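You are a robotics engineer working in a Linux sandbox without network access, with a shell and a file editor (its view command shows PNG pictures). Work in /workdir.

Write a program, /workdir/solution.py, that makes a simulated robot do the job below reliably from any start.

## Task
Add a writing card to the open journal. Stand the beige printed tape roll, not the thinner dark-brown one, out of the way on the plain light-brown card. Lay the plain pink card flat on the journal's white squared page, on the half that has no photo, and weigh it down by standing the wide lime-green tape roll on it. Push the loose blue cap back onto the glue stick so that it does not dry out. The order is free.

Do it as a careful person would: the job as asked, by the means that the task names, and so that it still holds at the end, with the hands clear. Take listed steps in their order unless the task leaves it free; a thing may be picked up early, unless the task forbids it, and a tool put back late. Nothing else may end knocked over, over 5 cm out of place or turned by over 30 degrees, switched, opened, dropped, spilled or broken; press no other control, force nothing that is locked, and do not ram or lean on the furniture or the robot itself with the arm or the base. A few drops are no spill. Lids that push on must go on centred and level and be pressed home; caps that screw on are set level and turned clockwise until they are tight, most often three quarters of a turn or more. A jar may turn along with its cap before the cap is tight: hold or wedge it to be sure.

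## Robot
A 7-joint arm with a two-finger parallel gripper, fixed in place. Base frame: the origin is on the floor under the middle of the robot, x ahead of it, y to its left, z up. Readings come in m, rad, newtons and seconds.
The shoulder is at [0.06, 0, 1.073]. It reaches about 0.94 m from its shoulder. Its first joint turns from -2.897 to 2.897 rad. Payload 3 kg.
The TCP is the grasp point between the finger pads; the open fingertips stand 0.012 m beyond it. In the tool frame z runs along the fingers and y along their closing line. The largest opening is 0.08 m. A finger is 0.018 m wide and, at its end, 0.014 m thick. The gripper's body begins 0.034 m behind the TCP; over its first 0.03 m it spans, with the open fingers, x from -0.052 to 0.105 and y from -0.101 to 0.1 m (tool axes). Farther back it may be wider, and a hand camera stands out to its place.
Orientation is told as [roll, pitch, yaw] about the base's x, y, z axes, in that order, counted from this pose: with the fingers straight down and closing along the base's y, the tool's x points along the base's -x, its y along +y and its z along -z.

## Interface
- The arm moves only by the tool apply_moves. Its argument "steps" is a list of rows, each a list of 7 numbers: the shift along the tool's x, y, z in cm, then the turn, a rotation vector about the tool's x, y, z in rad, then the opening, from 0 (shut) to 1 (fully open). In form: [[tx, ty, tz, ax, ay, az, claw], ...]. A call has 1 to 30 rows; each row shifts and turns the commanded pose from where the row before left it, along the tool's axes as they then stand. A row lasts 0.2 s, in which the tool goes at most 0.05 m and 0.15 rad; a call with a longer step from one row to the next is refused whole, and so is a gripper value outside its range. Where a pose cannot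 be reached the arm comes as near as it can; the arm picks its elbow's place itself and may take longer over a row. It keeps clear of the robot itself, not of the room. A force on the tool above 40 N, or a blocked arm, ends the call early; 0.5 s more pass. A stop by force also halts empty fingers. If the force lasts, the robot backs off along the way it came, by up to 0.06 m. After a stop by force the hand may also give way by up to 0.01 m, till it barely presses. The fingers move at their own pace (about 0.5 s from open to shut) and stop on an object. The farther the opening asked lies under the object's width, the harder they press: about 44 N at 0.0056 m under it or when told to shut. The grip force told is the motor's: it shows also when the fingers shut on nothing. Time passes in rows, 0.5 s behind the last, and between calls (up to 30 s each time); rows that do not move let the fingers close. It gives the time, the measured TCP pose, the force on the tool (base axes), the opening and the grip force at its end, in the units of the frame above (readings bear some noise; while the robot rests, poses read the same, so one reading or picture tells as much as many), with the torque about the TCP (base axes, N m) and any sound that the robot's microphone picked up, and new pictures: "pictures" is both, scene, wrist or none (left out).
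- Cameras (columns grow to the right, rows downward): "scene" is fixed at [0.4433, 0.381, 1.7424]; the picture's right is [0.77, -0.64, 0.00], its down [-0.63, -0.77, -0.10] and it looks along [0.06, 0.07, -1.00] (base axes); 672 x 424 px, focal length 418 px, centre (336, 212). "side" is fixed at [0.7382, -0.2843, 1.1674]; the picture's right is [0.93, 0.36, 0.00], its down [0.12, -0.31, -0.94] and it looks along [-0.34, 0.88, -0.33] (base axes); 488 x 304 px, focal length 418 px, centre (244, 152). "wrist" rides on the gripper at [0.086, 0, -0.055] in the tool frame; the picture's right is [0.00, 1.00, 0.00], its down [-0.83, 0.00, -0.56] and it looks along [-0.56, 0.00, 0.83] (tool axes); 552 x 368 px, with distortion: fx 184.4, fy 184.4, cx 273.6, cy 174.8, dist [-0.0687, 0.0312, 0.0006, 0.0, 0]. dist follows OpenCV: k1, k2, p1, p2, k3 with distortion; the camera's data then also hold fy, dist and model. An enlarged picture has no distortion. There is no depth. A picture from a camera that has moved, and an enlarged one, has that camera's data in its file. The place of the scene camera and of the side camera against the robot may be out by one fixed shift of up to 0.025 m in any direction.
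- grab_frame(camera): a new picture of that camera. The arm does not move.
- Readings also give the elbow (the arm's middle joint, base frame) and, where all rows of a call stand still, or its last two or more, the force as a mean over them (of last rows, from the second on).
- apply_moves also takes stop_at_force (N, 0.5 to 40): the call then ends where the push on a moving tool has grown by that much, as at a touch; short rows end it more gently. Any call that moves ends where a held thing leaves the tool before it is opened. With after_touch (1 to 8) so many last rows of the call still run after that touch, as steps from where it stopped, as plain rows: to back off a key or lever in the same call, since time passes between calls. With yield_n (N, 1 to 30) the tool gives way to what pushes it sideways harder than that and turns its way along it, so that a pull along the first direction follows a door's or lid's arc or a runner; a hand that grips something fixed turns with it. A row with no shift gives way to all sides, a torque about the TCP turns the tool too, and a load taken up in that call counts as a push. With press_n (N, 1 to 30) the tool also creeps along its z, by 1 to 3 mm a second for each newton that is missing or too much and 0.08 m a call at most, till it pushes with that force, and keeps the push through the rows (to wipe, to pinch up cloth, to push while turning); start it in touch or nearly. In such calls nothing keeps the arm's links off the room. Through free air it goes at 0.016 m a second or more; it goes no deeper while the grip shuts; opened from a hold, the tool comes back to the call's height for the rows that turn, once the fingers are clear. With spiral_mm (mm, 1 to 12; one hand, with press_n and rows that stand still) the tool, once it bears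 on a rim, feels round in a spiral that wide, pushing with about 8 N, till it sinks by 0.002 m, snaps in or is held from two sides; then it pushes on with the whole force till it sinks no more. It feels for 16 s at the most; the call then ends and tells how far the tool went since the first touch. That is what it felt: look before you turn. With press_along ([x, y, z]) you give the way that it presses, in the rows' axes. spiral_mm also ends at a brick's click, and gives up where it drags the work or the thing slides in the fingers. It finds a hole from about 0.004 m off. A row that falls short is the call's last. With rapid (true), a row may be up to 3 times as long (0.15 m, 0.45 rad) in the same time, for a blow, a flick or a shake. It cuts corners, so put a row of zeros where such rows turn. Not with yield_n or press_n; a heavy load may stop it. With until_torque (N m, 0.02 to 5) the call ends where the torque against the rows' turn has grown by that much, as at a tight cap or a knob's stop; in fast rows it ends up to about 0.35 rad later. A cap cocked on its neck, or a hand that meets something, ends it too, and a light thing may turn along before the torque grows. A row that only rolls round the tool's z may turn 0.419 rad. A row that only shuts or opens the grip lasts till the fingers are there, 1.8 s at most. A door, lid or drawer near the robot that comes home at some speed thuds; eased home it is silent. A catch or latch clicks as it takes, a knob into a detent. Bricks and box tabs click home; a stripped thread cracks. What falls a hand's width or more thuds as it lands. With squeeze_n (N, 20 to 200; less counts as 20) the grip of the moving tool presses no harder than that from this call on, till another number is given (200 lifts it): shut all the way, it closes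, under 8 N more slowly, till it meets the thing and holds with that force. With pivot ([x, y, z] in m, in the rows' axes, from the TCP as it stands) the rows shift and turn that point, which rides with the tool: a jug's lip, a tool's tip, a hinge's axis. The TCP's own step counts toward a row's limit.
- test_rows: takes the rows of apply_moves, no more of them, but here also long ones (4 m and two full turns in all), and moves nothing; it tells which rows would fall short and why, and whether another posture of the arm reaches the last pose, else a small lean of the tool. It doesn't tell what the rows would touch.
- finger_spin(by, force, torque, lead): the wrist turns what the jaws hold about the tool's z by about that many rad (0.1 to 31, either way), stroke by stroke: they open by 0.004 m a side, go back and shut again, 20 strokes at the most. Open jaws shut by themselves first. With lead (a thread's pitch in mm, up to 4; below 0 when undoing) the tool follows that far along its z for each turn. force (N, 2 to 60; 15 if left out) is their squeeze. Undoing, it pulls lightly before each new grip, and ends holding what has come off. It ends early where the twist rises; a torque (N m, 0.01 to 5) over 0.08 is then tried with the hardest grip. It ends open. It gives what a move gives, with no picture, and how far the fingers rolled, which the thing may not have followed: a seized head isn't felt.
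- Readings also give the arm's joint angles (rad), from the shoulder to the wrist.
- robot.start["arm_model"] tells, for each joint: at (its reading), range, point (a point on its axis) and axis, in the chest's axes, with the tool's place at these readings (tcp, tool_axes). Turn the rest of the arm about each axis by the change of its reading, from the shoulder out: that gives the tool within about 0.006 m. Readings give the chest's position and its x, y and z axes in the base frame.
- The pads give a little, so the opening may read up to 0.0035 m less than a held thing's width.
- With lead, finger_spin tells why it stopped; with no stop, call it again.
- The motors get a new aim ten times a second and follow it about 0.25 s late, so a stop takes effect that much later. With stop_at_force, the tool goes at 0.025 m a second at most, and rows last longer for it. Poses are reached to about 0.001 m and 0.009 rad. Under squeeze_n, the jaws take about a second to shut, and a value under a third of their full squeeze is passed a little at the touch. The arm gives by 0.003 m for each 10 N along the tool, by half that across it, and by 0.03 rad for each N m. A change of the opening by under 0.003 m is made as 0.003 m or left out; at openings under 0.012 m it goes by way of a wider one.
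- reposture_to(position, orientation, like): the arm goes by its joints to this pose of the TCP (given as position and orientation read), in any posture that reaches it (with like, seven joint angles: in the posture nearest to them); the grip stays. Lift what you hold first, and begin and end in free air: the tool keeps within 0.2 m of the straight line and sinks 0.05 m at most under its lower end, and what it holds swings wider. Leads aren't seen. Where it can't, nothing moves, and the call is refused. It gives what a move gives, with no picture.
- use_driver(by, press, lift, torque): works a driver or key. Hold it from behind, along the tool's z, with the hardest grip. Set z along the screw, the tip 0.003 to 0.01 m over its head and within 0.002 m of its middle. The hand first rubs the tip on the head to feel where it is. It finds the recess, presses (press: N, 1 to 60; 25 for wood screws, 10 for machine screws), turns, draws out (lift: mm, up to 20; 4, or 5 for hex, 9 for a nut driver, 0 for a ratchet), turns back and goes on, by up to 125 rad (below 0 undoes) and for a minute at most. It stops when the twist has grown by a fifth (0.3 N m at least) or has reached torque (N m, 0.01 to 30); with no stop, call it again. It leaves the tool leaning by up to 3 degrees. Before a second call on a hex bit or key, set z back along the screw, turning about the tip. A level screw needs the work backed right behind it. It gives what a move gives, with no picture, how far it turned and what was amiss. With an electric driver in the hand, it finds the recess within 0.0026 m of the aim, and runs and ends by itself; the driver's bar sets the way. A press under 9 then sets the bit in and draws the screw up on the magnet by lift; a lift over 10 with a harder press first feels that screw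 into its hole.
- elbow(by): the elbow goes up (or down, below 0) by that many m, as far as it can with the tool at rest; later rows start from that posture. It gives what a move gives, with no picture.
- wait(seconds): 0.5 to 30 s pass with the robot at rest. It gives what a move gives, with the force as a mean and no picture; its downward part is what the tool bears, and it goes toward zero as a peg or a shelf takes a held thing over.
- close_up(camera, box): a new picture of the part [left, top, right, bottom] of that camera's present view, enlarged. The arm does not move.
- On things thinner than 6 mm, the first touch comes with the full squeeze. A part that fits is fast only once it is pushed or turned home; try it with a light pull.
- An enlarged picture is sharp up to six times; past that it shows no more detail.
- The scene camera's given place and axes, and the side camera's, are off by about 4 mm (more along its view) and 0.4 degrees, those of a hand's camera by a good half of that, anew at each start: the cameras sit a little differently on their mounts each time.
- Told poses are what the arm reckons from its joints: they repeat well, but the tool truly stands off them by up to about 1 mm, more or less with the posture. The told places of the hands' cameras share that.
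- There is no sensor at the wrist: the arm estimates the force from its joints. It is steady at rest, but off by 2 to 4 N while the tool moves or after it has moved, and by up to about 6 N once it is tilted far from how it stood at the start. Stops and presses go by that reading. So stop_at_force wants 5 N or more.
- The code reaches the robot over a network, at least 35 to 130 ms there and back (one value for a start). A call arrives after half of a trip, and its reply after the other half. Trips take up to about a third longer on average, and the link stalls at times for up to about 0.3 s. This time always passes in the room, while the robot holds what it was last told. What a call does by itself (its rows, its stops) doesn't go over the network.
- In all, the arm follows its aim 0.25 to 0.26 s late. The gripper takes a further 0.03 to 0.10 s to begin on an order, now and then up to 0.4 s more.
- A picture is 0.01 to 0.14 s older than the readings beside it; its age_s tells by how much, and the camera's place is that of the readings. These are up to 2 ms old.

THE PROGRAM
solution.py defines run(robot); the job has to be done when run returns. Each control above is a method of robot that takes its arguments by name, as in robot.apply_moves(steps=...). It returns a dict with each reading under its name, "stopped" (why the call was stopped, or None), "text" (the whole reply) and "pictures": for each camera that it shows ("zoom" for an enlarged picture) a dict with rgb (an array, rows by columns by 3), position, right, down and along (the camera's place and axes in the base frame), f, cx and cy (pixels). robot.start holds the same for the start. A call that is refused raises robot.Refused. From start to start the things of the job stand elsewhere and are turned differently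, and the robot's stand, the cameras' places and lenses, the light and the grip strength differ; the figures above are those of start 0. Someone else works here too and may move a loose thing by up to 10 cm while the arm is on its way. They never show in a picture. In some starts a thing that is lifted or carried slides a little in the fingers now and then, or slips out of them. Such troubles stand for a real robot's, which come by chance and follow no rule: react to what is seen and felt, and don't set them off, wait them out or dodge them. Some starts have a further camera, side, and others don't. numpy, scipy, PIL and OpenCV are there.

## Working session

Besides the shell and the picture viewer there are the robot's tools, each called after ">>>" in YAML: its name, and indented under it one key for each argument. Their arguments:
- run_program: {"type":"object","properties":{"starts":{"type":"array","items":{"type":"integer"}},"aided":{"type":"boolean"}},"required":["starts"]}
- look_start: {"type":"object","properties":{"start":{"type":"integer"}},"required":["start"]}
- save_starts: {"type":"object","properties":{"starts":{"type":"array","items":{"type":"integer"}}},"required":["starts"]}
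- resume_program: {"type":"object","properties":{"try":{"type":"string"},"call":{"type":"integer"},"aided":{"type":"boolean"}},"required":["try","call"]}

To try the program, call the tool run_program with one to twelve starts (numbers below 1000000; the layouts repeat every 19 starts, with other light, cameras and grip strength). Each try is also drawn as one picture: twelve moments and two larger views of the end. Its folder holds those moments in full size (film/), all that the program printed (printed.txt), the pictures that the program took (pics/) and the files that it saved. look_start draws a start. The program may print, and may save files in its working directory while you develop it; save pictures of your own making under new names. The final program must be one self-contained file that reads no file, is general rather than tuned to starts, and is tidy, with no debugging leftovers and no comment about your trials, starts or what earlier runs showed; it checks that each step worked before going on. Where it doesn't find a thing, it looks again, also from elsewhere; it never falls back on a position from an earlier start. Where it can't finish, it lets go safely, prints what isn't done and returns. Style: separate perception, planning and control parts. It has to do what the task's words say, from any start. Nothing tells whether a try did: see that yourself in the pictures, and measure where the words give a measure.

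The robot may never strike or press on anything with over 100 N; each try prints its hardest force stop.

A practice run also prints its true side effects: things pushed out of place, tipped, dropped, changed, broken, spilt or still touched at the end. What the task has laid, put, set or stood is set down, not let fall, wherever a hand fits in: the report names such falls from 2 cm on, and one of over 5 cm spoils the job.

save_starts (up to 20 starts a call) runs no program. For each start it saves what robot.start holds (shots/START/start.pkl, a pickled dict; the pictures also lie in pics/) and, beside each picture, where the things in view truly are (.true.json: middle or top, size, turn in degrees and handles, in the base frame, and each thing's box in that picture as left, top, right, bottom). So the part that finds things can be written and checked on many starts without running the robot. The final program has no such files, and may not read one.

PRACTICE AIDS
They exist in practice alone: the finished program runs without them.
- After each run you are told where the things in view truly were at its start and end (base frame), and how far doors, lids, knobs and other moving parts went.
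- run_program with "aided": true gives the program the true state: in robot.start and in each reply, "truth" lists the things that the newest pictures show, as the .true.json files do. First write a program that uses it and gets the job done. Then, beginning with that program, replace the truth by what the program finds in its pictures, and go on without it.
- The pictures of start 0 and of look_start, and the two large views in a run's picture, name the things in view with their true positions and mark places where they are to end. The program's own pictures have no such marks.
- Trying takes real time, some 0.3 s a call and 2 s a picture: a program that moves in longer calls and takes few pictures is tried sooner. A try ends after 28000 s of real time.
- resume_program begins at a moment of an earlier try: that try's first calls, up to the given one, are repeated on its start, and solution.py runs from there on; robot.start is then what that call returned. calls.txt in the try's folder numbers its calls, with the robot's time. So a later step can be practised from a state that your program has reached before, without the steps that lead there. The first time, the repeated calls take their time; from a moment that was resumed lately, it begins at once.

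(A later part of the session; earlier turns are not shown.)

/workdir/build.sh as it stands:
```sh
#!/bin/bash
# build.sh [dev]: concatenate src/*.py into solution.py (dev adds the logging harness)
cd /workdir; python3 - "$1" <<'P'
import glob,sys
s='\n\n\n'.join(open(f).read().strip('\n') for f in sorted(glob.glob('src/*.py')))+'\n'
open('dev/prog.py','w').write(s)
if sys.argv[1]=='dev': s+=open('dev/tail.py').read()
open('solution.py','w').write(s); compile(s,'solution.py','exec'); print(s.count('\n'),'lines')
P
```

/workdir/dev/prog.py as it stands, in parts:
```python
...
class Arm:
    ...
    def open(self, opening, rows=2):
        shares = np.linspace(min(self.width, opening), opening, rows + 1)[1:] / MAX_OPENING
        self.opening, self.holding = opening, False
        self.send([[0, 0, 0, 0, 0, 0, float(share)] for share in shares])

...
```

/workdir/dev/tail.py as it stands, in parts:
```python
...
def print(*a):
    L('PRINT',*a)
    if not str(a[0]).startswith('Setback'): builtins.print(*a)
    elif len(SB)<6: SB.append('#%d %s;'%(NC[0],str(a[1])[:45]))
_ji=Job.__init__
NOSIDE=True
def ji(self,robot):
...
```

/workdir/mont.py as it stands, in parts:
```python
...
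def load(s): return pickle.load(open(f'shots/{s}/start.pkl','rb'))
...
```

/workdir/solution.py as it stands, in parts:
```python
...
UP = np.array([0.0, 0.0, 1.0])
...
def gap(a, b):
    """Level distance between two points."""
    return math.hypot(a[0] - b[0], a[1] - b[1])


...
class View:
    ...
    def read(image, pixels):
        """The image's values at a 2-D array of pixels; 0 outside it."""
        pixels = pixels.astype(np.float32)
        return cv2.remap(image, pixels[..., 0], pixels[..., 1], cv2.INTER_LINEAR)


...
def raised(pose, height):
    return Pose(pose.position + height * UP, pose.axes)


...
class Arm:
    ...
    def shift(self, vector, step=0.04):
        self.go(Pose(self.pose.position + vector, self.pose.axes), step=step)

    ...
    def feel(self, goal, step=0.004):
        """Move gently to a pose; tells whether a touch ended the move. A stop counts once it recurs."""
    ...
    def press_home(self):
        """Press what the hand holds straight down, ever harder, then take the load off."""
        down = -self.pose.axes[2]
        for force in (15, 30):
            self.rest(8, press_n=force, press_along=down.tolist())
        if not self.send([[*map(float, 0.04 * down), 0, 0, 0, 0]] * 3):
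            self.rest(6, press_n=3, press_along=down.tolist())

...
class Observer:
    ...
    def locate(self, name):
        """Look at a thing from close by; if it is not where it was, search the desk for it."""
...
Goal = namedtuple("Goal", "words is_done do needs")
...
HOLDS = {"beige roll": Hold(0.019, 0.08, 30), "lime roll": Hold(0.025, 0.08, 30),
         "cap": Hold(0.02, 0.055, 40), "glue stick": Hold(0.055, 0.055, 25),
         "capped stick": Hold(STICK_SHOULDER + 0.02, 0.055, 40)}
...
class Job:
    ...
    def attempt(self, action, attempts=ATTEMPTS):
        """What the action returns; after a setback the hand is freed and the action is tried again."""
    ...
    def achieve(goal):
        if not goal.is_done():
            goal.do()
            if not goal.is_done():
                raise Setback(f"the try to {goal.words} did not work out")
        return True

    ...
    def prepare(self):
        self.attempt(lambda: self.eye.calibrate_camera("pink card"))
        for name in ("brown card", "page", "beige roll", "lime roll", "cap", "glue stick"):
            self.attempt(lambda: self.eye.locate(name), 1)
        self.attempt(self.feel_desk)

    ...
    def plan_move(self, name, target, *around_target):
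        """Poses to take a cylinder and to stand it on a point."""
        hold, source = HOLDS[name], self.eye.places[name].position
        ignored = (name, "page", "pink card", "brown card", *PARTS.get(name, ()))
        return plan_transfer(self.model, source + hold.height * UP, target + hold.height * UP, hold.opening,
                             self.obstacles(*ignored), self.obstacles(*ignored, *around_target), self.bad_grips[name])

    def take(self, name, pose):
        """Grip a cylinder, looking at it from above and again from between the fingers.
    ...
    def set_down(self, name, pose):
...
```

View /workdir/runs/048_start1010/film.png

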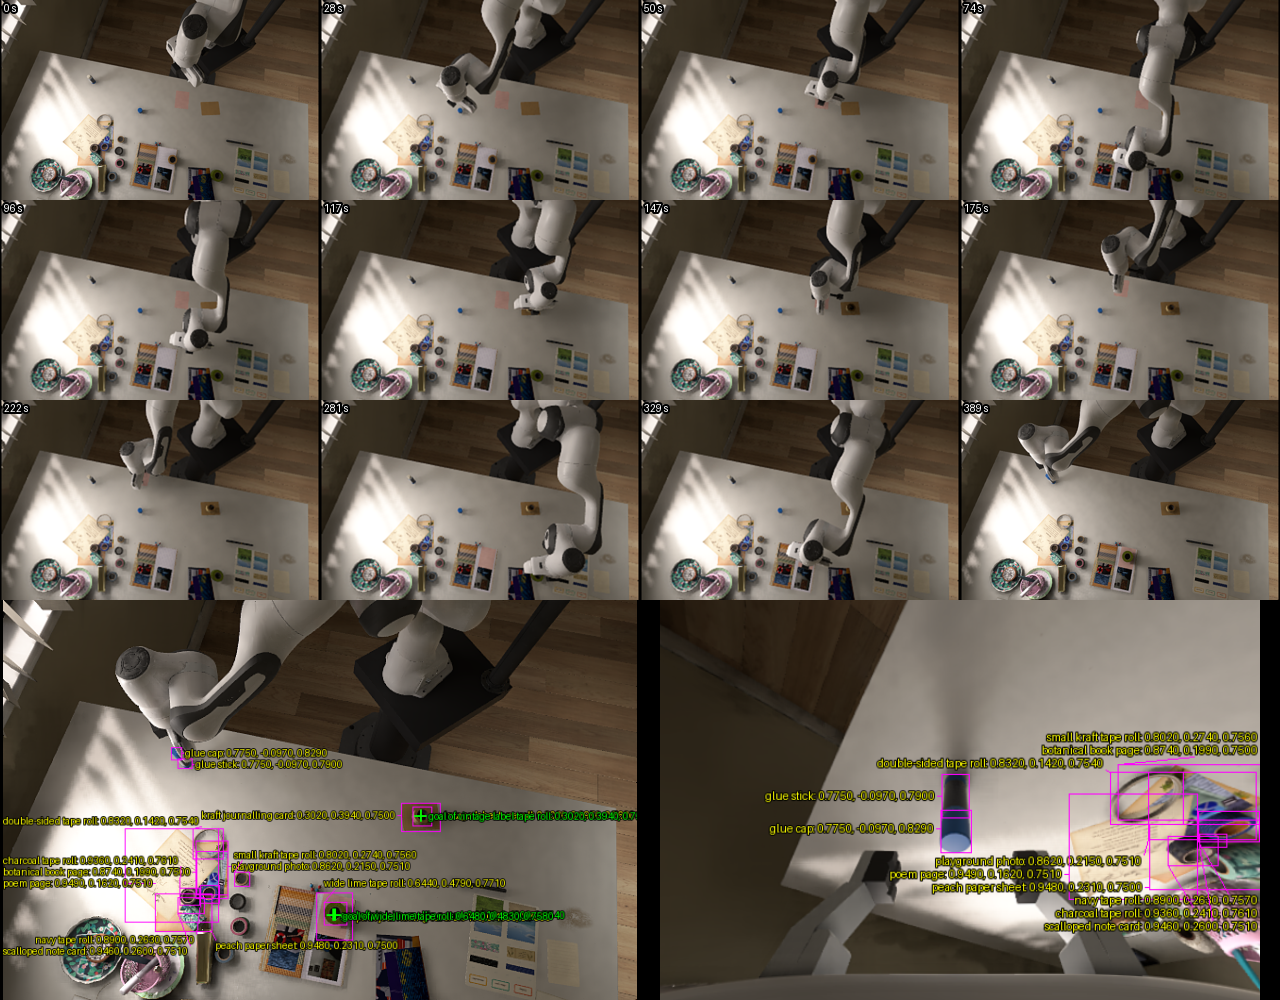

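View /workdir/runs/048_start1021/film.png

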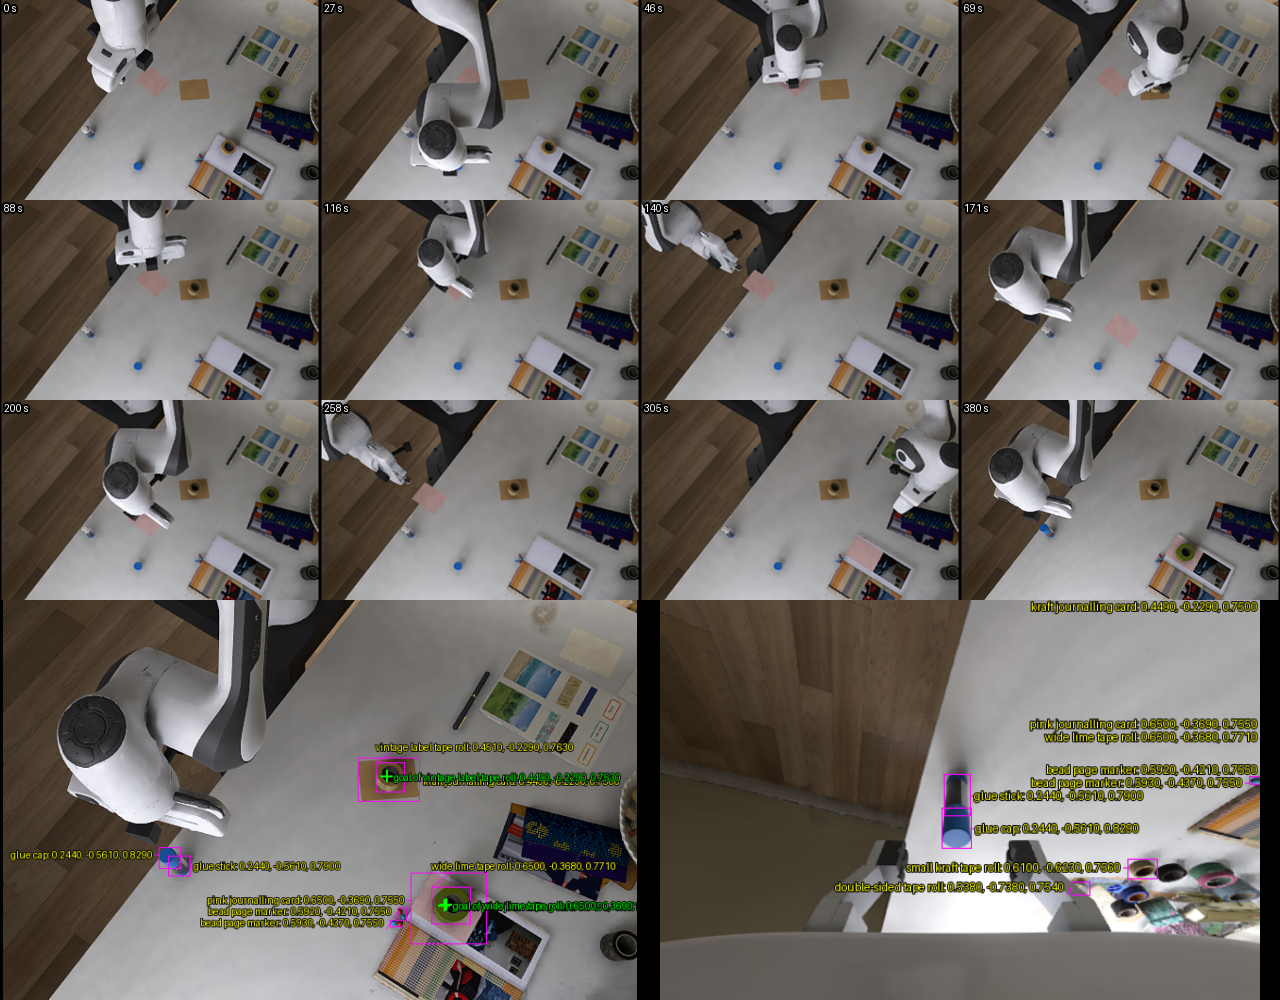

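View /workdir/runs/048_start1011/film.png

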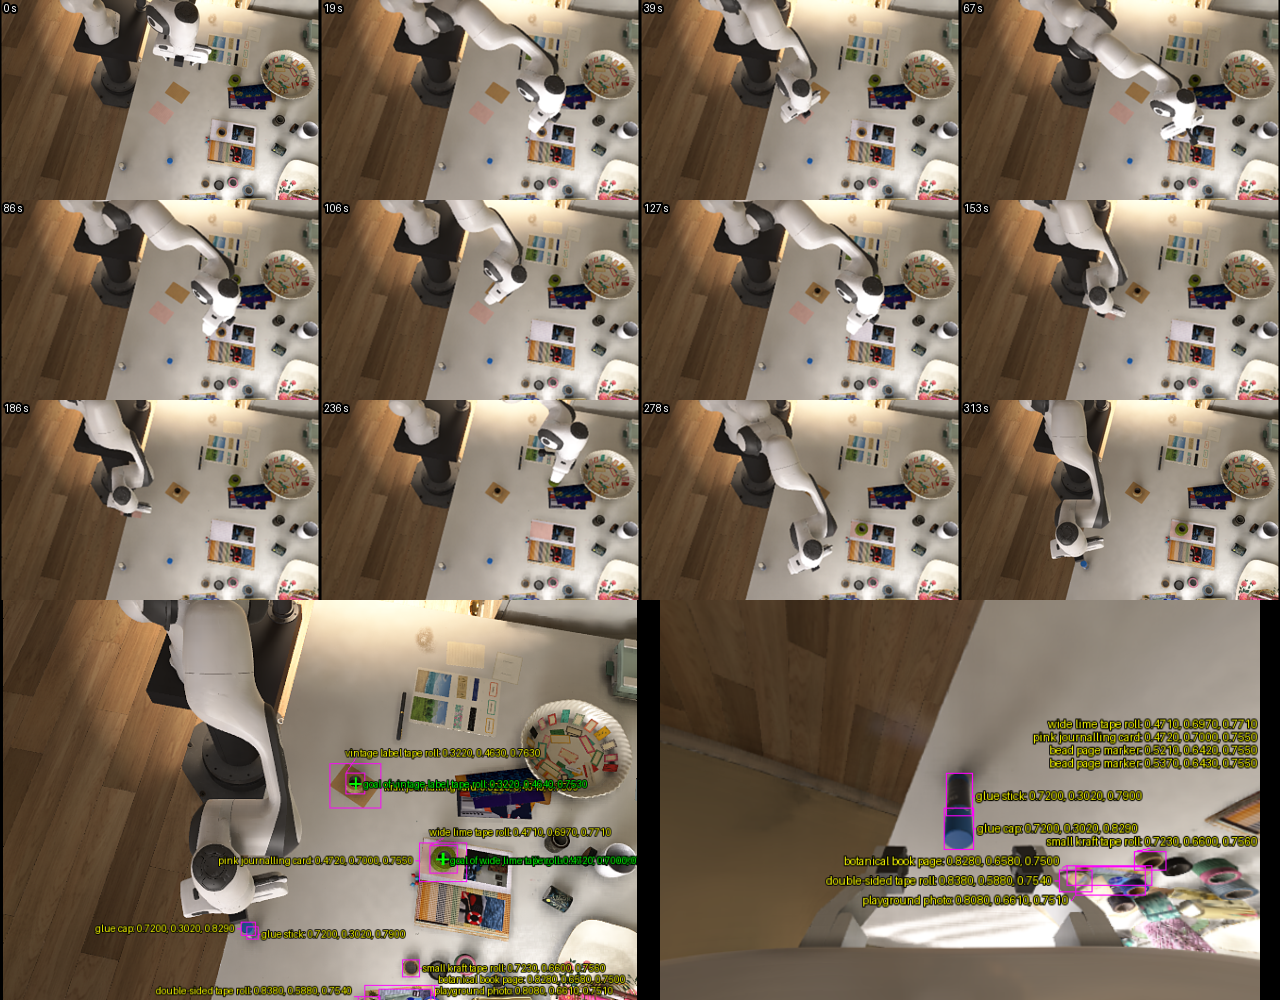

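```bash
cd /workdir && ls runs/048_start1010/pics | head -8; ls runs/048_start1010/pics | wc -l; cat runs/048_start1010/pics/$(ls runs/048_start1010/pics | grep json | sed -n 6p); echo; python3 - <<'P'
import glob,json,os
for s in (1010,1011):
    print('==',s)
    out=[]
    for f in sorted(glob.glob(f'runs/048_start{s}/pics/*zoom*.json')):
        d=json.load(open(f)); p=d['position']
        out.append('%s(%.2f,%.2f,%.2f)'%(os.path.basename(f)[:3],*p))
    print(' '.join(out))
P
```

```text
000_scene.json
000_scene.png
000_side.json
000_side.png
000_wrist.json
000_wrist.png
002_zoom.json
002_zoom.png
176
{"position": [0.34, 0.2095, 0.9442], "right": [-0.6494, 0.7604, 0.0023], "down": [0.6281, 0.5346, 0.5654], "along": [0.4288, 0.3686, -0.8248], "f": 484.3, "cx": 292.8, "cy": 307.2, "age_s": 0.108}
== 1010
002(0.33,0.21,0.96) 005(0.35,0.33,0.94) 007(0.34,0.21,0.94) 010(0.46,0.20,0.94) 012(0.25,0.32,0.96) 015(0.58,0.43,0.96) 017(0.55,0.44,0.96) 019(0.42,0.58,0.95) 022(0.54,0.16,0.96) 024(0.74,0.21,0.92) 028(0.65,-0.08,0.96) 030(0.34,0.22,0.96) 042(0.56,0.44,0.96) 045(0.26,0.32,0.96) 048(0.56,0.44,0.95) 051(0.57,0.45,0.87) 054(0.57,0.45,0.83) 063(0.56,0.44,0.95) 067(0.45,0.41,0.95) 069(0.26,0.32,0.96) 072(0.45,0.41,0.95) 075(0.46,0.42,0.86) 078(0.46,0.42,0.82) 084(0.26,0.32,0.85) 096(0.25,0.31,0.95) 097(0.25,0.31,0.95) 099(0.34,0.21,0.95) 102(0.59,0.43,0.95) 104(0.65,-0.08,0.95) 109(0.34,0.22,0.96) 114(0.35,0.32,0.87) 122(0.38,0.26,0.97) 126(0.38,0.26,0.87) 134(0.41,0.20,0.97) 138(0.41,0.20,0.87) 145(0.44,0.14,0.97) 150(0.44,0.14,0.87) 157(0.47,0.08,0.97) 161(0.47,0.09,0.87) 168(0.49,0.02,0.97) 173(0.39,-0.07,0.82) 179(0.46,-0.00,0.88) 192(0.59,0.42,0.96) 194(0.58,0.43,0.95) 195(0.58,0.43,0.95) 197(0.42,0.58,0.94) 199(0.58,0.43,0.95) 202(0.42,0.58,0.94) 205(0.44,0.61,0.86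) 207(0.44,0.61,0.81) 216(0.42,0.58,0.94) 219(0.51,0.52,0.96) 221(0.58,0.43,0.95) 223(0.51,0.53,0.95) 226(0.51,0.53,0.87) 228(0.51,0.53,0.82) 234(0.58,0.42,0.85) 244(0.57,0.42,0.96) 245(0.57,0.42,0.96) 247(0.65,-0.08,0.96) 249(0.54,0.16,0.95) 252(0.56,0.17,0.87) 254(0.56,0.17,0.83) 261(0.69,-0.09,0.92) 262(0.69,-0.09,0.92) 264(0.69,-0.08,0.92) 265(0.69,-0.08,0.92) 276(0.64,-0.08,0.96) 278(0.25,0.31,0.95) 279(0.25,0.31,0.95) 281(0.58,0.43,0.95) 282(0.58,0.43,0.95) 284(0.57,0.41,0.96) 285(0.57,0.41,0.96) 288(0.65,-0.08,0.95)
== 1011
002(0.38,0.34,0.95) 005(0.37,0.46,0.95) 007(0.39,0.34,0.94) 010(0.50,0.35,0.95) 012(0.27,0.39,0.95) 018(0.41,0.60,0.94) 020(0.18,0.63,0.95) 024(0.58,0.43,0.95) 026(0.61,0.30,0.95) 029(0.61,0.24,0.95) 032(0.38,0.34,0.95) 043(0.42,0.59,0.94) 045(0.28,0.39,0.95) 047(0.42,0.59,0.94) 051(0.54,0.74,0.89) 053(0.54,0.74,0.85) 065(0.42,0.59,0.94) 067(0.28,0.39,0.95) 070(0.42,0.59,0.94) 074(0.55,0.72,0.89) 076(0.55,0.72,0.85) 083(0.29,0.41,0.88) 094(0.28,0.38,0.96) 095(0.28,0.38,0.96) 097(0.38,0.34,0.96) 102(0.61,0.24,0.95) 107(0.38,0.34,0.96) 111(0.37,0.44,0.87) 119(0.37,0.35,0.97) 123(0.37,0.35,0.87) 130(0.37,0.31,0.97) 135(0.37,0.31,0.87) 142(0.38,0.26,0.97) 146(0.37,0.12,0.82) 153(0.37,0.21,0.88) 166(0.41,0.60,0.94) 169(0.41,0.60,0.94) 170(0.41,0.60,0.94) 172(0.19,0.63,0.96) 174(0.41,0.60,0.94) 177(0.19,0.63,0.95) 180(0.19,0.64,0.86) 182(0.19,0.64,0.81) 198(0.41,0.58,0.94) 199(0.41,0.58,0.94) 201(0.61,0.24,0.96) 203(0.58,0.43,0.95) 206(0.59,0.43,0.87) 208(0.59,0.44,0.82) 215(0.65,0.26,0.92) 216(0.65,0.26,0.92) 218(0.65,0.26,0.92) 219(0.65,0.26,0.92) 230(0.61,0.24,0.96) 232(0.27,0.38,0.96) 233(0.27,0.38,0.96) 235(0.41,0.60,0.94) 236(0.41,0.60,0.94) 239(0.40,0.58,0.94) 240(0.40,0.58,0.94) 242(0.60,0.25,0.96)
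```

```bash
cd /workdir && sed -n 180,205p runs/048_start1011/calls.txt; sed -n '/def press_home/,/^    def /p' src/30_control.py; ./build.sh dev && sed -i 's/^NOSIDE=True/NOSIDE=False/' solution.py && python3 -c "import ast;ast.parse(open('solution.py').read())"
```

```text
180 279.5 s apply_moves
181 281.4 s apply_moves
182 282.2 s apply_moves
183 282.2 s close_up
184 282.4 s close_up
185 283.2 s apply_moves
186 283.2 s close_up
187 283.4 s close_up
188 288.5 s apply_moves
189 290.1 s apply_moves
190 292.3 s apply_moves
191 294.4 s apply_moves
192 295.6 s apply_moves
193 297.4 s apply_moves
194 298.3 s apply_moves
195 299.9 s apply_moves
196 300.8 s apply_moves
197 300.9 s close_up
198 304.3 s apply_moves
199 304.3 s close_up
200 304.5 s close_up
201 306.8 s apply_moves
202 306.9 s close_up
203 307.0 s close_up
204 307.9 s apply_moves
205 308.0 s close_up
    def press_home(self):
        """Press what the hand holds straight down, ever harder, then take the load off."""
        down = -self.pose.axes[2]
        for force in (15, 30):
            self.rest(8, press_n=force, press_along=down.tolist())
        if not self.send([[*map(float, 0.04 * down), 0, 0, 0, 0]] * 3):
            self.rest(6, press_n=3, press_along=down.tolist())

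    def rub(self, goal, depth):
1867 lines
```

>>> run_program:
  starts: [1011]
  aided: true

```text
start 1011: the program ran to its end; ended at 281 s after 190 calls; force stops 0; side effects: none; picture: runs/049_start1011/film.png
truly, at the start (base frame, m): vintage label tape roll middle [0.485, 0.699, 0.767], turned 112.0 degrees; kraft journalling card middle [0.322, 0.464, 0.75], turned 156.0 degrees; pink journalling card middle [0.44, 0.406, 0.75], turned 154.0 degrees; squared page lower half top [0.471, 0.699, 0.754], turned 2.0 degrees; wide lime tape roll middle [0.209, 0.731, 0.766], turned 157.0 degrees; glue stick middle [0.726, 0.291, 0.79], turned -9.0 degrees; pen cap middle [0.16, 0.549, 0.756], turned 2.0 degrees; black journal pen middle [0.106, 0.547, 0.755], turned 2.0 degrees; bead page marker middle [0.521, 0.642, 0.755], turned to 0.4 degrees (shut -100.0, open 100.0); bead page marker middle [0.537, 0.643, 0.755], turned to 0.4 degrees (shut -100.0, open 100.0); meadow sticker photo middle [0.077, 0.616, 0.751], turned 0.0 degrees
truly, at the end (base frame, m): vintage label tape roll middle [0.322, 0.462, 0.763], turned -44.0 degrees; kraft journalling card middle [0.322, 0.464, 0.75], turned 156.0 degrees; pink journalling card middle [0.468, 0.7, 0.755], turned -180.0 degrees; squared page lower half top [0.471, 0.699, 0.754], turned 2.0 degrees; wide lime tape roll middle [0.467, 0.698, 0.771], turned 138.0 degrees; glue stick middle [0.725, 0.295, 0.79], turned -10.0 degrees; glue cap middle [0.725, 0.295, 0.829], turned -27.0 degrees; double-sided tape roll middle [0.838, 0.588, 0.754], turned -93.0 degrees; small kraft tape roll middle [0.723, 0.66, 0.756], turned -78.0 degrees; bead page marker middle [0.537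, 0.643, 0.755], turned to 0.4 degrees (shut -100.0, open 100.0); bead page marker middle [0.521, 0.642, 0.755], turned to 0.4 degrees (shut -100.0, open 100.0); playground photo middle [0.808, 0.661, 0.751], its own corners [[0.78, 0.599, 0.751], [0.856, 0.613, 0.751], [0.835, 0.723, 0.751], [0.76, 0.709, 0.751]], 100% lying open; botanical book page middle [0.828, 0.658, 0.75], its own corners [[0.79, 0.57, 0.75], [0.908, 0.605, 0.75], [0.866, 0.747, 0.75], [0.748, 0.712, 0.75]], 100% lying open
truly, parts that move: bead page marker turns from -100 (shut) to 100 (open) degrees: 0.4 at the start, 0.4 to 0.4 on the way, 0.4 at the end; bead page marker turns from -100 (shut) to 100 (open) degrees: 0.4 at the start, 0.4 to 0.4 on the way, 0.4 at the end; squared page turns from 0 (shut) to 180 (open) degrees: 180 at the start, 180 to 180.1 on the way, 180 at the end; journal front cover turns from 0 (shut) to 180 (open) degrees: 180 at the start, 180 to 180 on the way, 180 at the end; checked page turns from 0 (shut) to 180 (open) degrees: -0 at the start, -0 to -0 on the way, -0 at the end; tea-stained page turns from 0 (shut) to 180 (open) degrees: -0 at the start, -0 to -0 on the way, -0 at the end; blue page turns from 0 (shut) to 180 (open) degrees: -0 at the start, -0 to -0 on the way, -0 at the end; wallet flap turns from 179 (shut) to 0 (open) degrees: -0 at the start, -0 to -0 on the way, -0 at the end
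All done.
card [-0.2  3.1] -1 lime [-0.7  0.6] beige [-2.   0.4] |
```

```bash
cd /workdir && ./build.sh && md5sum solution.py dev/clean_v2.py && sed -n '/^centre_cap/,$p' runs/049_start1011/log.txt | head -40 | cut -c1-210; sed -n 1,144p src/30_control.py
```

```text
1798 lines
b6b7e420685711092b86b5e730a69f94  solution.py
b6b7e420685711092b86b5e730a69f94  dev/clean_v2.py
centre_cap
   TRUE glue cap [0.727, 0.29, 0.857] -26.0 0
  #163 apply 1  t 250.7 [0.7264, 0.2906, 0.8627] F [-0.4, -0.8, -1.2] w 0.0253 q-0.5,0.5 
  held cap [ 1.5128 -0.7453 -0.8509] share 0.96 ('err', array([ 1.0846,  0.5227, -0.8509]), 0)
  #165 SEE glue stick [0.7266 0.2909 0.7505] -155.5 score 0.94  err [ 0.6 -0.1]
  #166 apply 1  t 251.7 [0.725, 0.291, 0.8628] F [-0.7, 1.1, -1.3] w 0.0253 q-0.5,0.5 
  held cap [ 1.6435 -0.8863 -0.7915] share 0.97 ('err', array([ 0.8609, -0.1542, -0.6915]), 0)
  #168 SEE glue stick [0.7265 0.2911 0.7505] -155.5 score 0.94  err [0.5 0.1]
  -> [0.7247 0.2912 0.836 ]
   TRUE glue cap [0.726, 0.291, 0.83] -26.0 0
  #169 apply 20 {'stop_at_force': 6} t 256.4 [0.7252, 0.291, 0.8367] F [1.5, 0.6, 0.1] w 0.0253 q-0.5,0.5 stopped in row 19: the force on the tool changed by as much as was asked; the commanded pose now lie
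  #170 apply 4 {'stop_at_force': 5} t 258.1 [0.7252, 0.291, 0.8367] F [0.8, 1.0, 0.5] w 0.0253 q-0.5,0.5 stopped in row 4: the force on the tool changed by as much as was asked; the commanded pose now lies
  #171 apply 8 {'press_n': 15} t 260.2 [0.7262, 0.2918, 0.8355] F [-2.2, -1.2, 14.3] w 0.0253 q-0.5,0.5 
  #172 apply 8 {'press_n': 30} t 262.4 [0.7274, 0.2923, 0.8353] F [-6.9, -2.0, 29.8] w 0.0253 q-0.5,0.5 
  #173 apply 3  t 263.5 [0.7275, 0.2922, 0.8352] F [-6.4, -1.2, 31.5] w 0.0253 q-0.5,0.5 
  #174 apply 6 {'press_n': 3} t 265.2 [0.7263, 0.2917, 0.8353] F [2.4, 2.7, 3.9] w 0.0253 q-0.5,0.5 
   TRUE glue stic [0.725, 0.295, 0.79] -10.0 0
   TRUE glue cap [0.725, 0.295, 0.829] -27.0 0
  #175 apply 2  t 267.0 [0.726, 0.292, 0.8352] F [1.3, 2.1, -0.8] w 0.055 q-0.5,0.5 
  #176 apply 5  t 268.6 [0.7247, 0.2912, 0.8727] F [-0.6, -0.5, -1.3] w 0.055 q-0.5,0.5 
locate capped stick
  #177 apply 2  t 269.5 [0.6849, 0.2725, 0.9003] F [-0.3, 2.7, -1.2] w 0.055 q-0.6,0.4 
  #178 SEE capped stick [0.7251 0.2951 0.7505] -154.2 score 0.99  err [0.1 0.1]
locate beige roll
  #179 apply 14  t 273.0 [0.3156, 0.4504, 0.9011] F [-1.9, 1.6, -1.2] w 0.055 q-0.4,0.1 
  #180 SEE beige roll [0.3218 0.4617 0.7505] -119.1 score 0.35  err [-0.2 -0.3]
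  #181 SEE brown card [0.3221 0.4637 0.7505] 65.9 score 1.00  err [ 0.1 -0.3]
locate pink card
  #182 apply 8  t 275.3 [0.4547, 0.6814, 0.8995] F [-1.7, -0.5, -2.1] w 0.055 q-0.3,0.3 
  #183 SEE pink card [0.4684 0.699  0.7545] 90.5 score 0.57  err [ 0.4 -1. ]
  #184 SEE page [0.471  0.6992 0.7505] 92.0 score 0.42  err [0.  0.2]
locate lime roll
  #185 apply 1  t 276.4 [0.448, 0.6637, 0.9006] F [0.3, 3.6, -1.1] w 0.055 q-0.3,0.3 
  #186 SEE lime roll [0.4674 0.6982 0.7545] -118.2 score 0.98  err [0.4 0.2]
  #187 SEE pink card [0.468  0.6989 0.7545] 90.5 score 0.53  err [-0.  -1.1]
locate capped stick
  #188 apply 14  t 280.2 [0.6826, 0.2756, 0.9008] F [-0.1, 0.7, 0.2] w 0.055 q-0.5,0.4 
  #189 SEE capped stick [0.7251 0.2949 0.7505] -154.9 score 1.00  err [ 0.1 -0.1]
  #190 apply 1  t 281.0 [0.6827, 0.276, 0.9032] F [-0.1, 0.9, -0.3] w 0.055 q-0.5,0.4 
PRINT All done.
# ---------------------------------------------------------------- control

class Arm:
    """Turns poses into robot calls, and notices when one goes wrong."""

    def __init__(self, robot):
        self.robot, self.reading = robot, robot.start
        self.model = ArmModel(robot.start)
        self.opening = MAX_OPENING      # as asked
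        self.holding = False
        self.snaps = 0                  # how many the microphone has picked up

    @property
    def pose(self):
        return Pose(np.array(self.reading["position"], float),
                    Rotation.from_euler("xyz", self.reading["orientation"]).as_matrix() @ FINGERS_DOWN)

    @property
    def width(self):
        return self.reading["grip_width"]

    def call(self, control, **arguments):
        try:
            reply = getattr(self.robot, control)(**arguments)
        except self.robot.Refused as refusal:
            raise Setback(f"the robot refused {control}: {refusal}") from None
        if "position" in reply:
            self.reading = reply
        self.snaps += "snap" in str(reply.get("heard"))
        return reply

    def rows(self, poses, step, turn_step):
        rows, last = [], self.pose
        for pose in poses:
            shift, spin = pose.position - last.position, turn_between(last.axes, pose.axes)
            count = math.ceil(max(np.linalg.norm(shift) / step, np.linalg.norm(spin) / turn_step, 1))
            for i in range(count):
                axes = last.axes @ turn(spin * i / count)
                rows.append([*map(float, 100 * shift @ axes / count), *map(float, spin / count),
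                             self.opening / MAX_OPENING])
            last = pose
        return rows

    def send(self, rows, **options):
        """Run rows; returns why they were stopped, if they were."""
        for first in range(0, len(rows), 30):
            stopped = self.call("apply_moves", steps=rows[first:first + 30], **options)["stopped"]
            if stopped and "left the tool" in stopped:
                self.holding = False
                raise Setback("it slipped out of the fingers")
            if stopped:
                return stopped
        return None

    def go(self, *poses, step=0.04, turn_step=0.13):
        """Move through free air along these poses; what the first go leaves of the way, a second makes up."""
        for route, slack in ((poses, 0.003), (poses[-1:], 0.008)):
            stopped = self.send(self.rows(route, step, turn_step))
            if stopped:
                raise Setback(f"the arm was stopped: {stopped}")
            if np.linalg.norm(self.pose.position - poses[-1].position) < slack:
                return
        raise Setback("the arm fell short of its aim")

    def shift(self, vector, step=0.04):
        self.go(Pose(self.pose.position + vector, self.pose.axes), step=step)

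    def travel(self, goal, floor):
        """Go to a pose: up, over at a height that keeps the whole hand above the floor, and down."""
        start, boxes = self.pose, hand_boxes(MAX_OPENING)
        if gap(start.position, goal.position) > 0.012 or np.linalg.norm(turn_between(start.axes, goal.axes)) > 0.12:
            height = floor + max(depth_below(pose.axes, boxes) for pose in (start, *self.model.arc(start, goal)))
        else:
            height = max(start.position[2], goal.position[2])
        first, last = (raised(pose, max(0, height - pose.position[2])) for pose in (start, goal))
        if first.position[2] > start.position[2] + 0.005:
            self.go(first)
        self.go(*self.model.arc(first, last))
        if last.position[2] > goal.position[2]:
            self.go(goal, step=0.02)

    def feel(self, goal, step=0.004):
        """Move gently to a pose; tells whether a touch ended the move. A stop counts once it recurs."""
        before = None
        for _ in range(5):
            if not self.send(self.rows([goal], step, 0.05), stop_at_force=6 if step > 0.001 else 5):
                return False
            if before is not None and np.linalg.norm(self.pose.position - before) < 0.0015:
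                break
            before, step = self.pose.position, min(step, 0.001)
        return True

    def ease(self, goal):
        """Creep to a pose, so slowly that a touch on the way stays light enough for paper."""
        return self.feel(goal, step=0.0004)

    def approach(self, goal):
        """Move gently to a pose that should be free."""
        if self.feel(goal) and np.linalg.norm(self.pose.position - goal.position) > 0.003:
            raise Setback("something is in the hand's way")

    def rest(self, rows=1, **options):
        return self.send([[0, 0, 0, 0, 0, 0, self.opening / MAX_OPENING]] * rows, **options)

    def open(self, opening, rows=2):
        shares = np.linspace(min(self.width, opening), opening, rows + 1)[1:] / MAX_OPENING
        self.opening, self.holding = opening, False
        self.send([[0, 0, 0, 0, 0, 0, float(share)] for share in shares])

    def shut(self, squeeze):
        self.opening = 0.0
        self.rest(3, squeeze_n=squeeze)
        self.holding = True

    def press_home(self):
        """Press what the hand holds straight down, ever harder, then take the load off."""
        down = -self.pose.axes[2]
        for force in (15, 30):
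            self.rest(8, press_n=force, press_along=down.tolist())
        if not self.send([[*map(float, 0.04 * down), 0, 0, 0, 0]] * 3):
            self.rest(6, press_n=3, press_along=down.tolist())

    def rub(self, goal, depth):
        """From a light touch, bear down and move to a pose at the same height; then lift off.

        The load comes on only while the fingers move, since a start under load jolts them."""
        start = self.pose
        shift, spin = (goal.position - start.position) * [1, 1, 0], turn_between(start.axes, goal.axes)
        count = int(np.clip(max(np.linalg.norm(shift) / 0.003, 2 + np.linalg.norm(spin) / 0.045), 4, 28))
        poses = [Pose(start.position + shift * i / count - min(i / 3, 1) * depth * UP,
                      start.axes @ turn(spin * max(i - 2, 0) / (count - 2))) for i in range(1, count + 1)]
        self.send(self.rows([*poses, poses[-1], raised(poses[-1], 0.015)], 0.02, 0.1))

    def reposture(self, pose, joints):
        orientation = Rotation.from_matrix(pose.axes @ FINGERS_DOWN).as_euler("xyz")
        reply = self.call("reposture_to", position=pose.position.tolist(), orientation=orientation.tolist(),
                          like=joints.tolist())
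        if reply["stopped"]:
            raise Setback(f"the arm was stopped: {reply['stopped']}")

    def picture(self, camera, box=None):
        if box is None:
            return self.call("grab_frame", camera=camera)["pictures"][camera]
        return self.call("close_up", camera=camera, box=box)["pictures"]["zoom"]
```

```bash
cd /workdir && python3 - <<'P'
import glob,re,numpy as np
rows=[]
for f in sorted(glob.glob('runs/0[2-4]*/log.txt')):
    L=open(f).read().split('\n')
    for i,l in enumerate(L):
        if "'press_n': 30" in l:
            seg=L[max(i-8,0):i+10]
            # stick as seen before, and after
            b=[x for x in L[:i] if 'SEE glue stick [' in x]; a=[x for x in L[i:] if 'SEE capped stick [' in x]
            if not a or not b: continue
            g=lambda x:np.array([float(v) for v in re.search(r'\[([^\]]*)\]',x).group(1).split()])
            d=np.linalg.norm((g(a[0])-g(b[-1]))[:2])*1000
            un=[x for x in L[i:i+5] if "'press_n': 3}" in x]
            F=lambda x:re.search(r'F (\[[^\]]*\])',x).group(1)
            pre=[x for x in L[i-8:i] if 'stop_at_force' in x]
            rows.append((d,f.split('/')[1],F(pre[-1]) if pre else '',F(l),F(un[0]) if un else '-',re.search(r'q\S+',l).group(0) if re.search(r' q\S+',l) else ''))
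rows.sort(reverse=True)
print(len(rows),np.percentile([r[0] for r in rows],[50,75,90,95]).round(1))
for r in rows[:14]: print('%.1f'%r[0],*r[1:])
P
```

```text
79 [1.  1.4 2.  2.5]
4.2 049_start1011 [0.8, 1.0, 0.5] [-6.9, -2.0, 29.8] [2.4, 2.7, 3.9] q-0.5,0.5
3.0 045_start400 [0.0, 0.3, -0.4] [-6.8, -2.9, 29.3] [0.8, 1.0, 3.7] q-0.1,0.1
2.9 038_start300 [0.3, 1.2, -1.3] [-3.9, -1.2, 29.7] [1.6, 2.2, 2.8] q-0.4,0.4
2.6 027_start215 [0.2, 1.3, 1.2] [-2.2, 4.9, 29.9] [1.0, 0.1, 2.7] 
2.5 026_start204 [0.7, -0.5, 0.0] [-2.3, 2.1, 27.1] [-0.3, -0.8, 3.8] 
2.2 034_start228 [0.2, -1.3, -0.2] [-4.0, -3.3, 30.8] [1.1, -0.8, 3.8] q-0.5,0.5
2.1 026_start207 [-0.4, 1.4, 0.4] [-0.4, 5.6, 30.2] [-0.8, 0.1, 2.9] 
2.1 044_start401 [-0.9, 0.4, 0.5] [-1.4, 3.9, 30.3] [-0.4, -1.5, 3.5] q0.3,-0.3
2.0 033_start226 [0.3, -1.9, 0.4] [-2.4, 3.7, 29.7] [-0.5, -2.6, 3.7] q-0.5,0.5
2.0 044_start402 [-1.1, 1.3, 0.5] [-8.4, 3.5, 30.9] [-1.3, 0.7, 3.3] q-0.0,-0.0
1.7 042_start6 [0.1, 0.9, -0.2] [-1.9, 4.2, 29.0] [0.9, -0.8, 2.5] q-0.1,0.1
1.7 035_start218 [-1.6, 1.2, -0.2] [-7.1, -1.0, 28.4] [-0.9, 1.5, 3.5] q-0.2,0.1
1.6 041_start9 [-1.0, -0.2, 4.9] [-4.5, -0.9, 29.3] [-0.8, 1.1, 4.2] q-0.1,0.1
1.6 042_start14 [-0.3, 0.2, 1.1] [-2.0, 4.3, 29.3] [0.0, -0.1, 2.7] q-0.0,0.0
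```

```bash
cd /workdir && cat > dev/y9.py <<'P'
def _run(robot):
    job=Job(robot); eye=job.eye; arm=job.arm
    job.prepare()
    g=Goal('cap',job.stick_is_capped,job.cap_stick,None)
    job.attempt(lambda:job.achieve(g))
    res={0:[],1:[]}
    def once(new):
        before=eye.locate('capped stick')
        pose,_=job.plan_move('capped stick',before.position)
        job.take('capped stick',pose); job.put_back=None
        here=arm.pose
        arm.shift(0.005*UP,step=0.003); arm.feel(raised(here,-0.003),step=0.0015)
        arm.press_home()
        if new:
            pose,job.grip_error=arm.pose,0.0
            arm.shift(0.005*UP,step=0.003)
            job.set_down('capped stick',pose)
        else:
            arm.open(HOLDS['cap'].opening); arm.shift(0.04*UP,step=0.01)
        res[new].append(round(gap(eye.locate('capped stick').position,before.position)*1000,1))
    for k in range(14):
        L('ROUND',k); job.attempt(lambda:once(k%2),1)
    builtins.print('old',res[0],'new',res[1])
P
./build.sh dev && sed -i 's/^NOSIDE=True/NOSIDE=False/' solution.py && cat solution.py dev/y9.py > s.tmp && mv s.tmp solution.py
```

```text
1867 lines
```

>>> run_program:
  starts: [1011,300]
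  aided: true

```text
start 1011: the program ran to its end; ended at 463 s after 345 calls; force stops 1, the hardest at 41 N; side effects: none; picture: runs/050_start1011/film.png
truly, at the start (base frame, m): vintage label tape roll middle [0.485, 0.699, 0.767], turned 112.0 degrees; kraft journalling card middle [0.322, 0.464, 0.75], turned 156.0 degrees; pink journalling card middle [0.44, 0.406, 0.75], turned 154.0 degrees; squared page lower half top [0.471, 0.699, 0.754], turned 2.0 degrees; wide lime tape roll middle [0.209, 0.731, 0.766], turned 157.0 degrees; glue stick middle [0.726, 0.291, 0.79], turned -9.0 degrees; pen cap middle [0.16, 0.549, 0.756], turned 2.0 degrees; black journal pen middle [0.106, 0.547, 0.755], turned 2.0 degrees; bead page marker middle [0.521, 0.642, 0.755], turned to 0.4 degrees (shut -100.0, open 100.0); bead page marker middle [0.537, 0.643, 0.755], turned to 0.4 degrees (shut -100.0, open 100.0); meadow sticker photo middle [0.077, 0.616, 0.751], turned 0.0 degrees
truly, at the end (base frame, m): vintage label tape roll middle [0.485, 0.699, 0.767], turned 112.0 degrees; kraft journalling card middle [0.322, 0.464, 0.75], turned 156.0 degrees; pink journalling card middle [0.44, 0.406, 0.75], turned 154.0 degrees; squared page lower half top [0.471, 0.699, 0.754], turned 2.0 degrees; wide lime tape roll middle [0.209, 0.731, 0.766], turned 157.0 degrees; glue stick middle [0.731, 0.283, 0.79], turned -24.0 degrees; glue cap middle [0.731, 0.283, 0.829], turned -31.0 degrees; double-sided tape roll middle [0.838, 0.588, 0.754], turned -93.0 degrees; small kraft tape roll middle [0.723, 0.66, 0.756], turned -78.0 degrees; bead page marker middle [0.537, 0.643, 0.755], turned to 0.4 degrees (shut -100.0, open 100.0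); bead page marker middle [0.521, 0.642, 0.755], turned to 0.4 degrees (shut -100.0, open 100.0); playground photo middle [0.808, 0.661, 0.751], its own corners [[0.78, 0.599, 0.751], [0.856, 0.613, 0.751], [0.835, 0.723, 0.751], [0.76, 0.709, 0.751]], 100% lying open; botanical book page middle [0.828, 0.658, 0.75], its own corners [[0.79, 0.57, 0.75], [0.908, 0.605, 0.75], [0.866, 0.747, 0.75], [0.748, 0.712, 0.75]], 100% lying open
truly, parts that move: bead page marker turns from -100 (shut) to 100 (open) degrees: 0.4 at the start, 0.4 to 0.4 on the way, 0.4 at the end; bead page marker turns from -100 (shut) to 100 (open) degrees: 0.4 at the start, 0.4 to 0.4 on the way, 0.4 at the end; squared page turns from 0 (shut) to 180 (open) degrees: 180 at the start, 180 to 180 on the way, 180 at the end; journal front cover turns from 0 (shut) to 180 (open) degrees: 180 at the start, 180 to 180 on the way, 180 at the end; checked page turns from 0 (shut) to 180 (open) degrees: -0 at the start, -0 to -0 on the way, -0 at the end; tea-stained page turns from 0 (shut) to 180 (open) degrees: -0 at the start, -0 to -0 on the way, -0 at the end; blue page turns from 0 (shut) to 180 (open) degrees: -0 at the start, -0 to -0 on the way, -0 at the end; wallet flap turns from 179 (shut) to 0 (open) degrees: -0 at the start, -0 to -0 on the way, -0 at the end
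old [1.8, 0.8, 0.9, 0.6, 0.3, 1.0, 0.3] new [0.6, 2.3, 1.0, 1.9, 1.0, 3.1, 0.3]
card [-292.7   42.4] -28 lime [333.1 219.3] beige [ 229.5 -171.9] |

start 300: the program ran to its end; ended at 460 s after 366 calls; force stops 1, the hardest at 44 N; side effects: glue stick was pushed out of place; picture: runs/050_start300/film.png
truly, at the start (base frame, m): vintage label tape roll middle [0.347, 0.706, 0.767], turned 72.0 degrees; kraft journalling card middle [0.216, 0.392, 0.75], turned 165.0 degrees; pink journalling card middle [0.338, 0.32, 0.75], turned 124.0 degrees; squared page lower half top [0.371, 0.699, 0.754], turned 2.0 degrees; wide lime tape roll middle [0.109, 0.731, 0.766], turned 157.0 degrees; glue stick middle [0.508, 0.406, 0.79], turned -173.0 degrees; black journal pen middle [0.006, 0.547, 0.755], turned 2.0 degrees; pen cap middle [0.06, 0.549, 0.756], turned 2.0 degrees; meadow sticker photo middle [-0.023, 0.616, 0.751], turned 0.0 degrees; beach sticker photo middle [-0.107, 0.616, 0.751], turned 0.0 degrees; sticker liner board middle [-0.065, 0.68, 0.751], turned 0.0 degrees; floral washi strip middle [-0.02, 0.692, 0.751], turned 1.0 degrees; vintage washi strip middle [-0.11, 0.692, 0.751], turned 2.0 degrees; star washi strip middle [-0.02, 0.728, 0.751], turned -1.0 degrees; navy washi strip middle [-0.11, 0.728, 0.751], turned 0.0 degrees; cream journalling card middle [-0.215, 0.69, 0.75], turned 4.0 degrees
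truly, at the end (base frame, m): vintage label tape roll middle [0.347, 0.706, 0.767], turned 72.0 degrees; kraft journalling card middle [0.216, 0.392, 0.75], turned 165.0 degrees; pink journalling card middle [0.338, 0.32, 0.75], turned 124.0 degrees; squared page lower half top [0.371, 0.699, 0.754], turned 2.0 degrees; wide lime tape roll middle [0.109, 0.731, 0.766], turned 157.0 degrees; glue stick middle [0.245, 0.419, 0.791], turned -156.0 degrees; navy paper sleeve middle [0.194, 0.803, 0.752], turned 9.0 degrees; long ochre card middle [0.155, 0.807, 0.75], turned 18.0 degrees; wallet flap middle [0.185, 0.838, 0.754], turned to -0.0 degrees (shut 179.0, open 0.0); sewn paper wallet middle [0.142, 0.822, 0.755], turned 18.0 degrees; rounded tan card middle [0.149, 0.89, 0.751], turned -3.0 degrees; heart paper label middle [0.121, 0.929, 0.776], turned 60.0 degrees; dotted paper label middle [0.037, 0.871, 0.784], turned -94.0 degrees; framed paper label middle [0.097, 0.925, 0.775], turned 62.0 degrees; bedroom photo middle [0.367, 0.801, 0.755], turned 0.0 degrees; squared page middle [0.371, 0.755, 0.754], turned to 180.0 degrees (shut 0.0, open 180.0)
truly, parts that move: bead page marker turns from -100 (shut) to 100 (open) degrees: 0.4 at the start, 0.4 to 0.4 on the way, 0.4 at the end; bead page marker turns from -100 (shut) to 100 (open) degrees: 0.4 at the start, 0.4 to 0.4 on the way, 0.4 at the end; squared page turns from 0 (shut) to 180 (open) degrees: 180 at the start, 180 to 180 on the way, 180 at the end; journal front cover turns from 0 (shut) to 180 (open) degrees: 180 at the start, 180 to 180 on the way, 180 at the end; checked page turns from 0 (shut) to 180 (open) degrees: -0 at the start, -0 to -0 on the way, -0 at the end; tea-stained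 page turns from 0 (shut) to 180 (open) degrees: -0 at the start, -0 to -0 on the way, -0 at the end; blue page turns from 0 (shut) to 180 (open) degrees: -0 at the start, -0 to -0 on the way, -0 at the end; wallet flap turns from 179 (shut) to 0 (open) degrees: -0 at the start, -0 to -0 on the way, -0 at the end
old [1.1, 0.4, 0.7, 1.5] new [0.7, 0.8, 1.4, 466.5]
card [-377.5   47.2] -58 lime [418.7 214. ] beige [ 308.6 -141.7] | #327 the capped stick is nowhere to be seen; #336 the capped stick has moved; #342 the capped stick has moved; #347 the capped stick has moved; #352 the capped stick has moved; #364 the fingers missed the capped stick;
```

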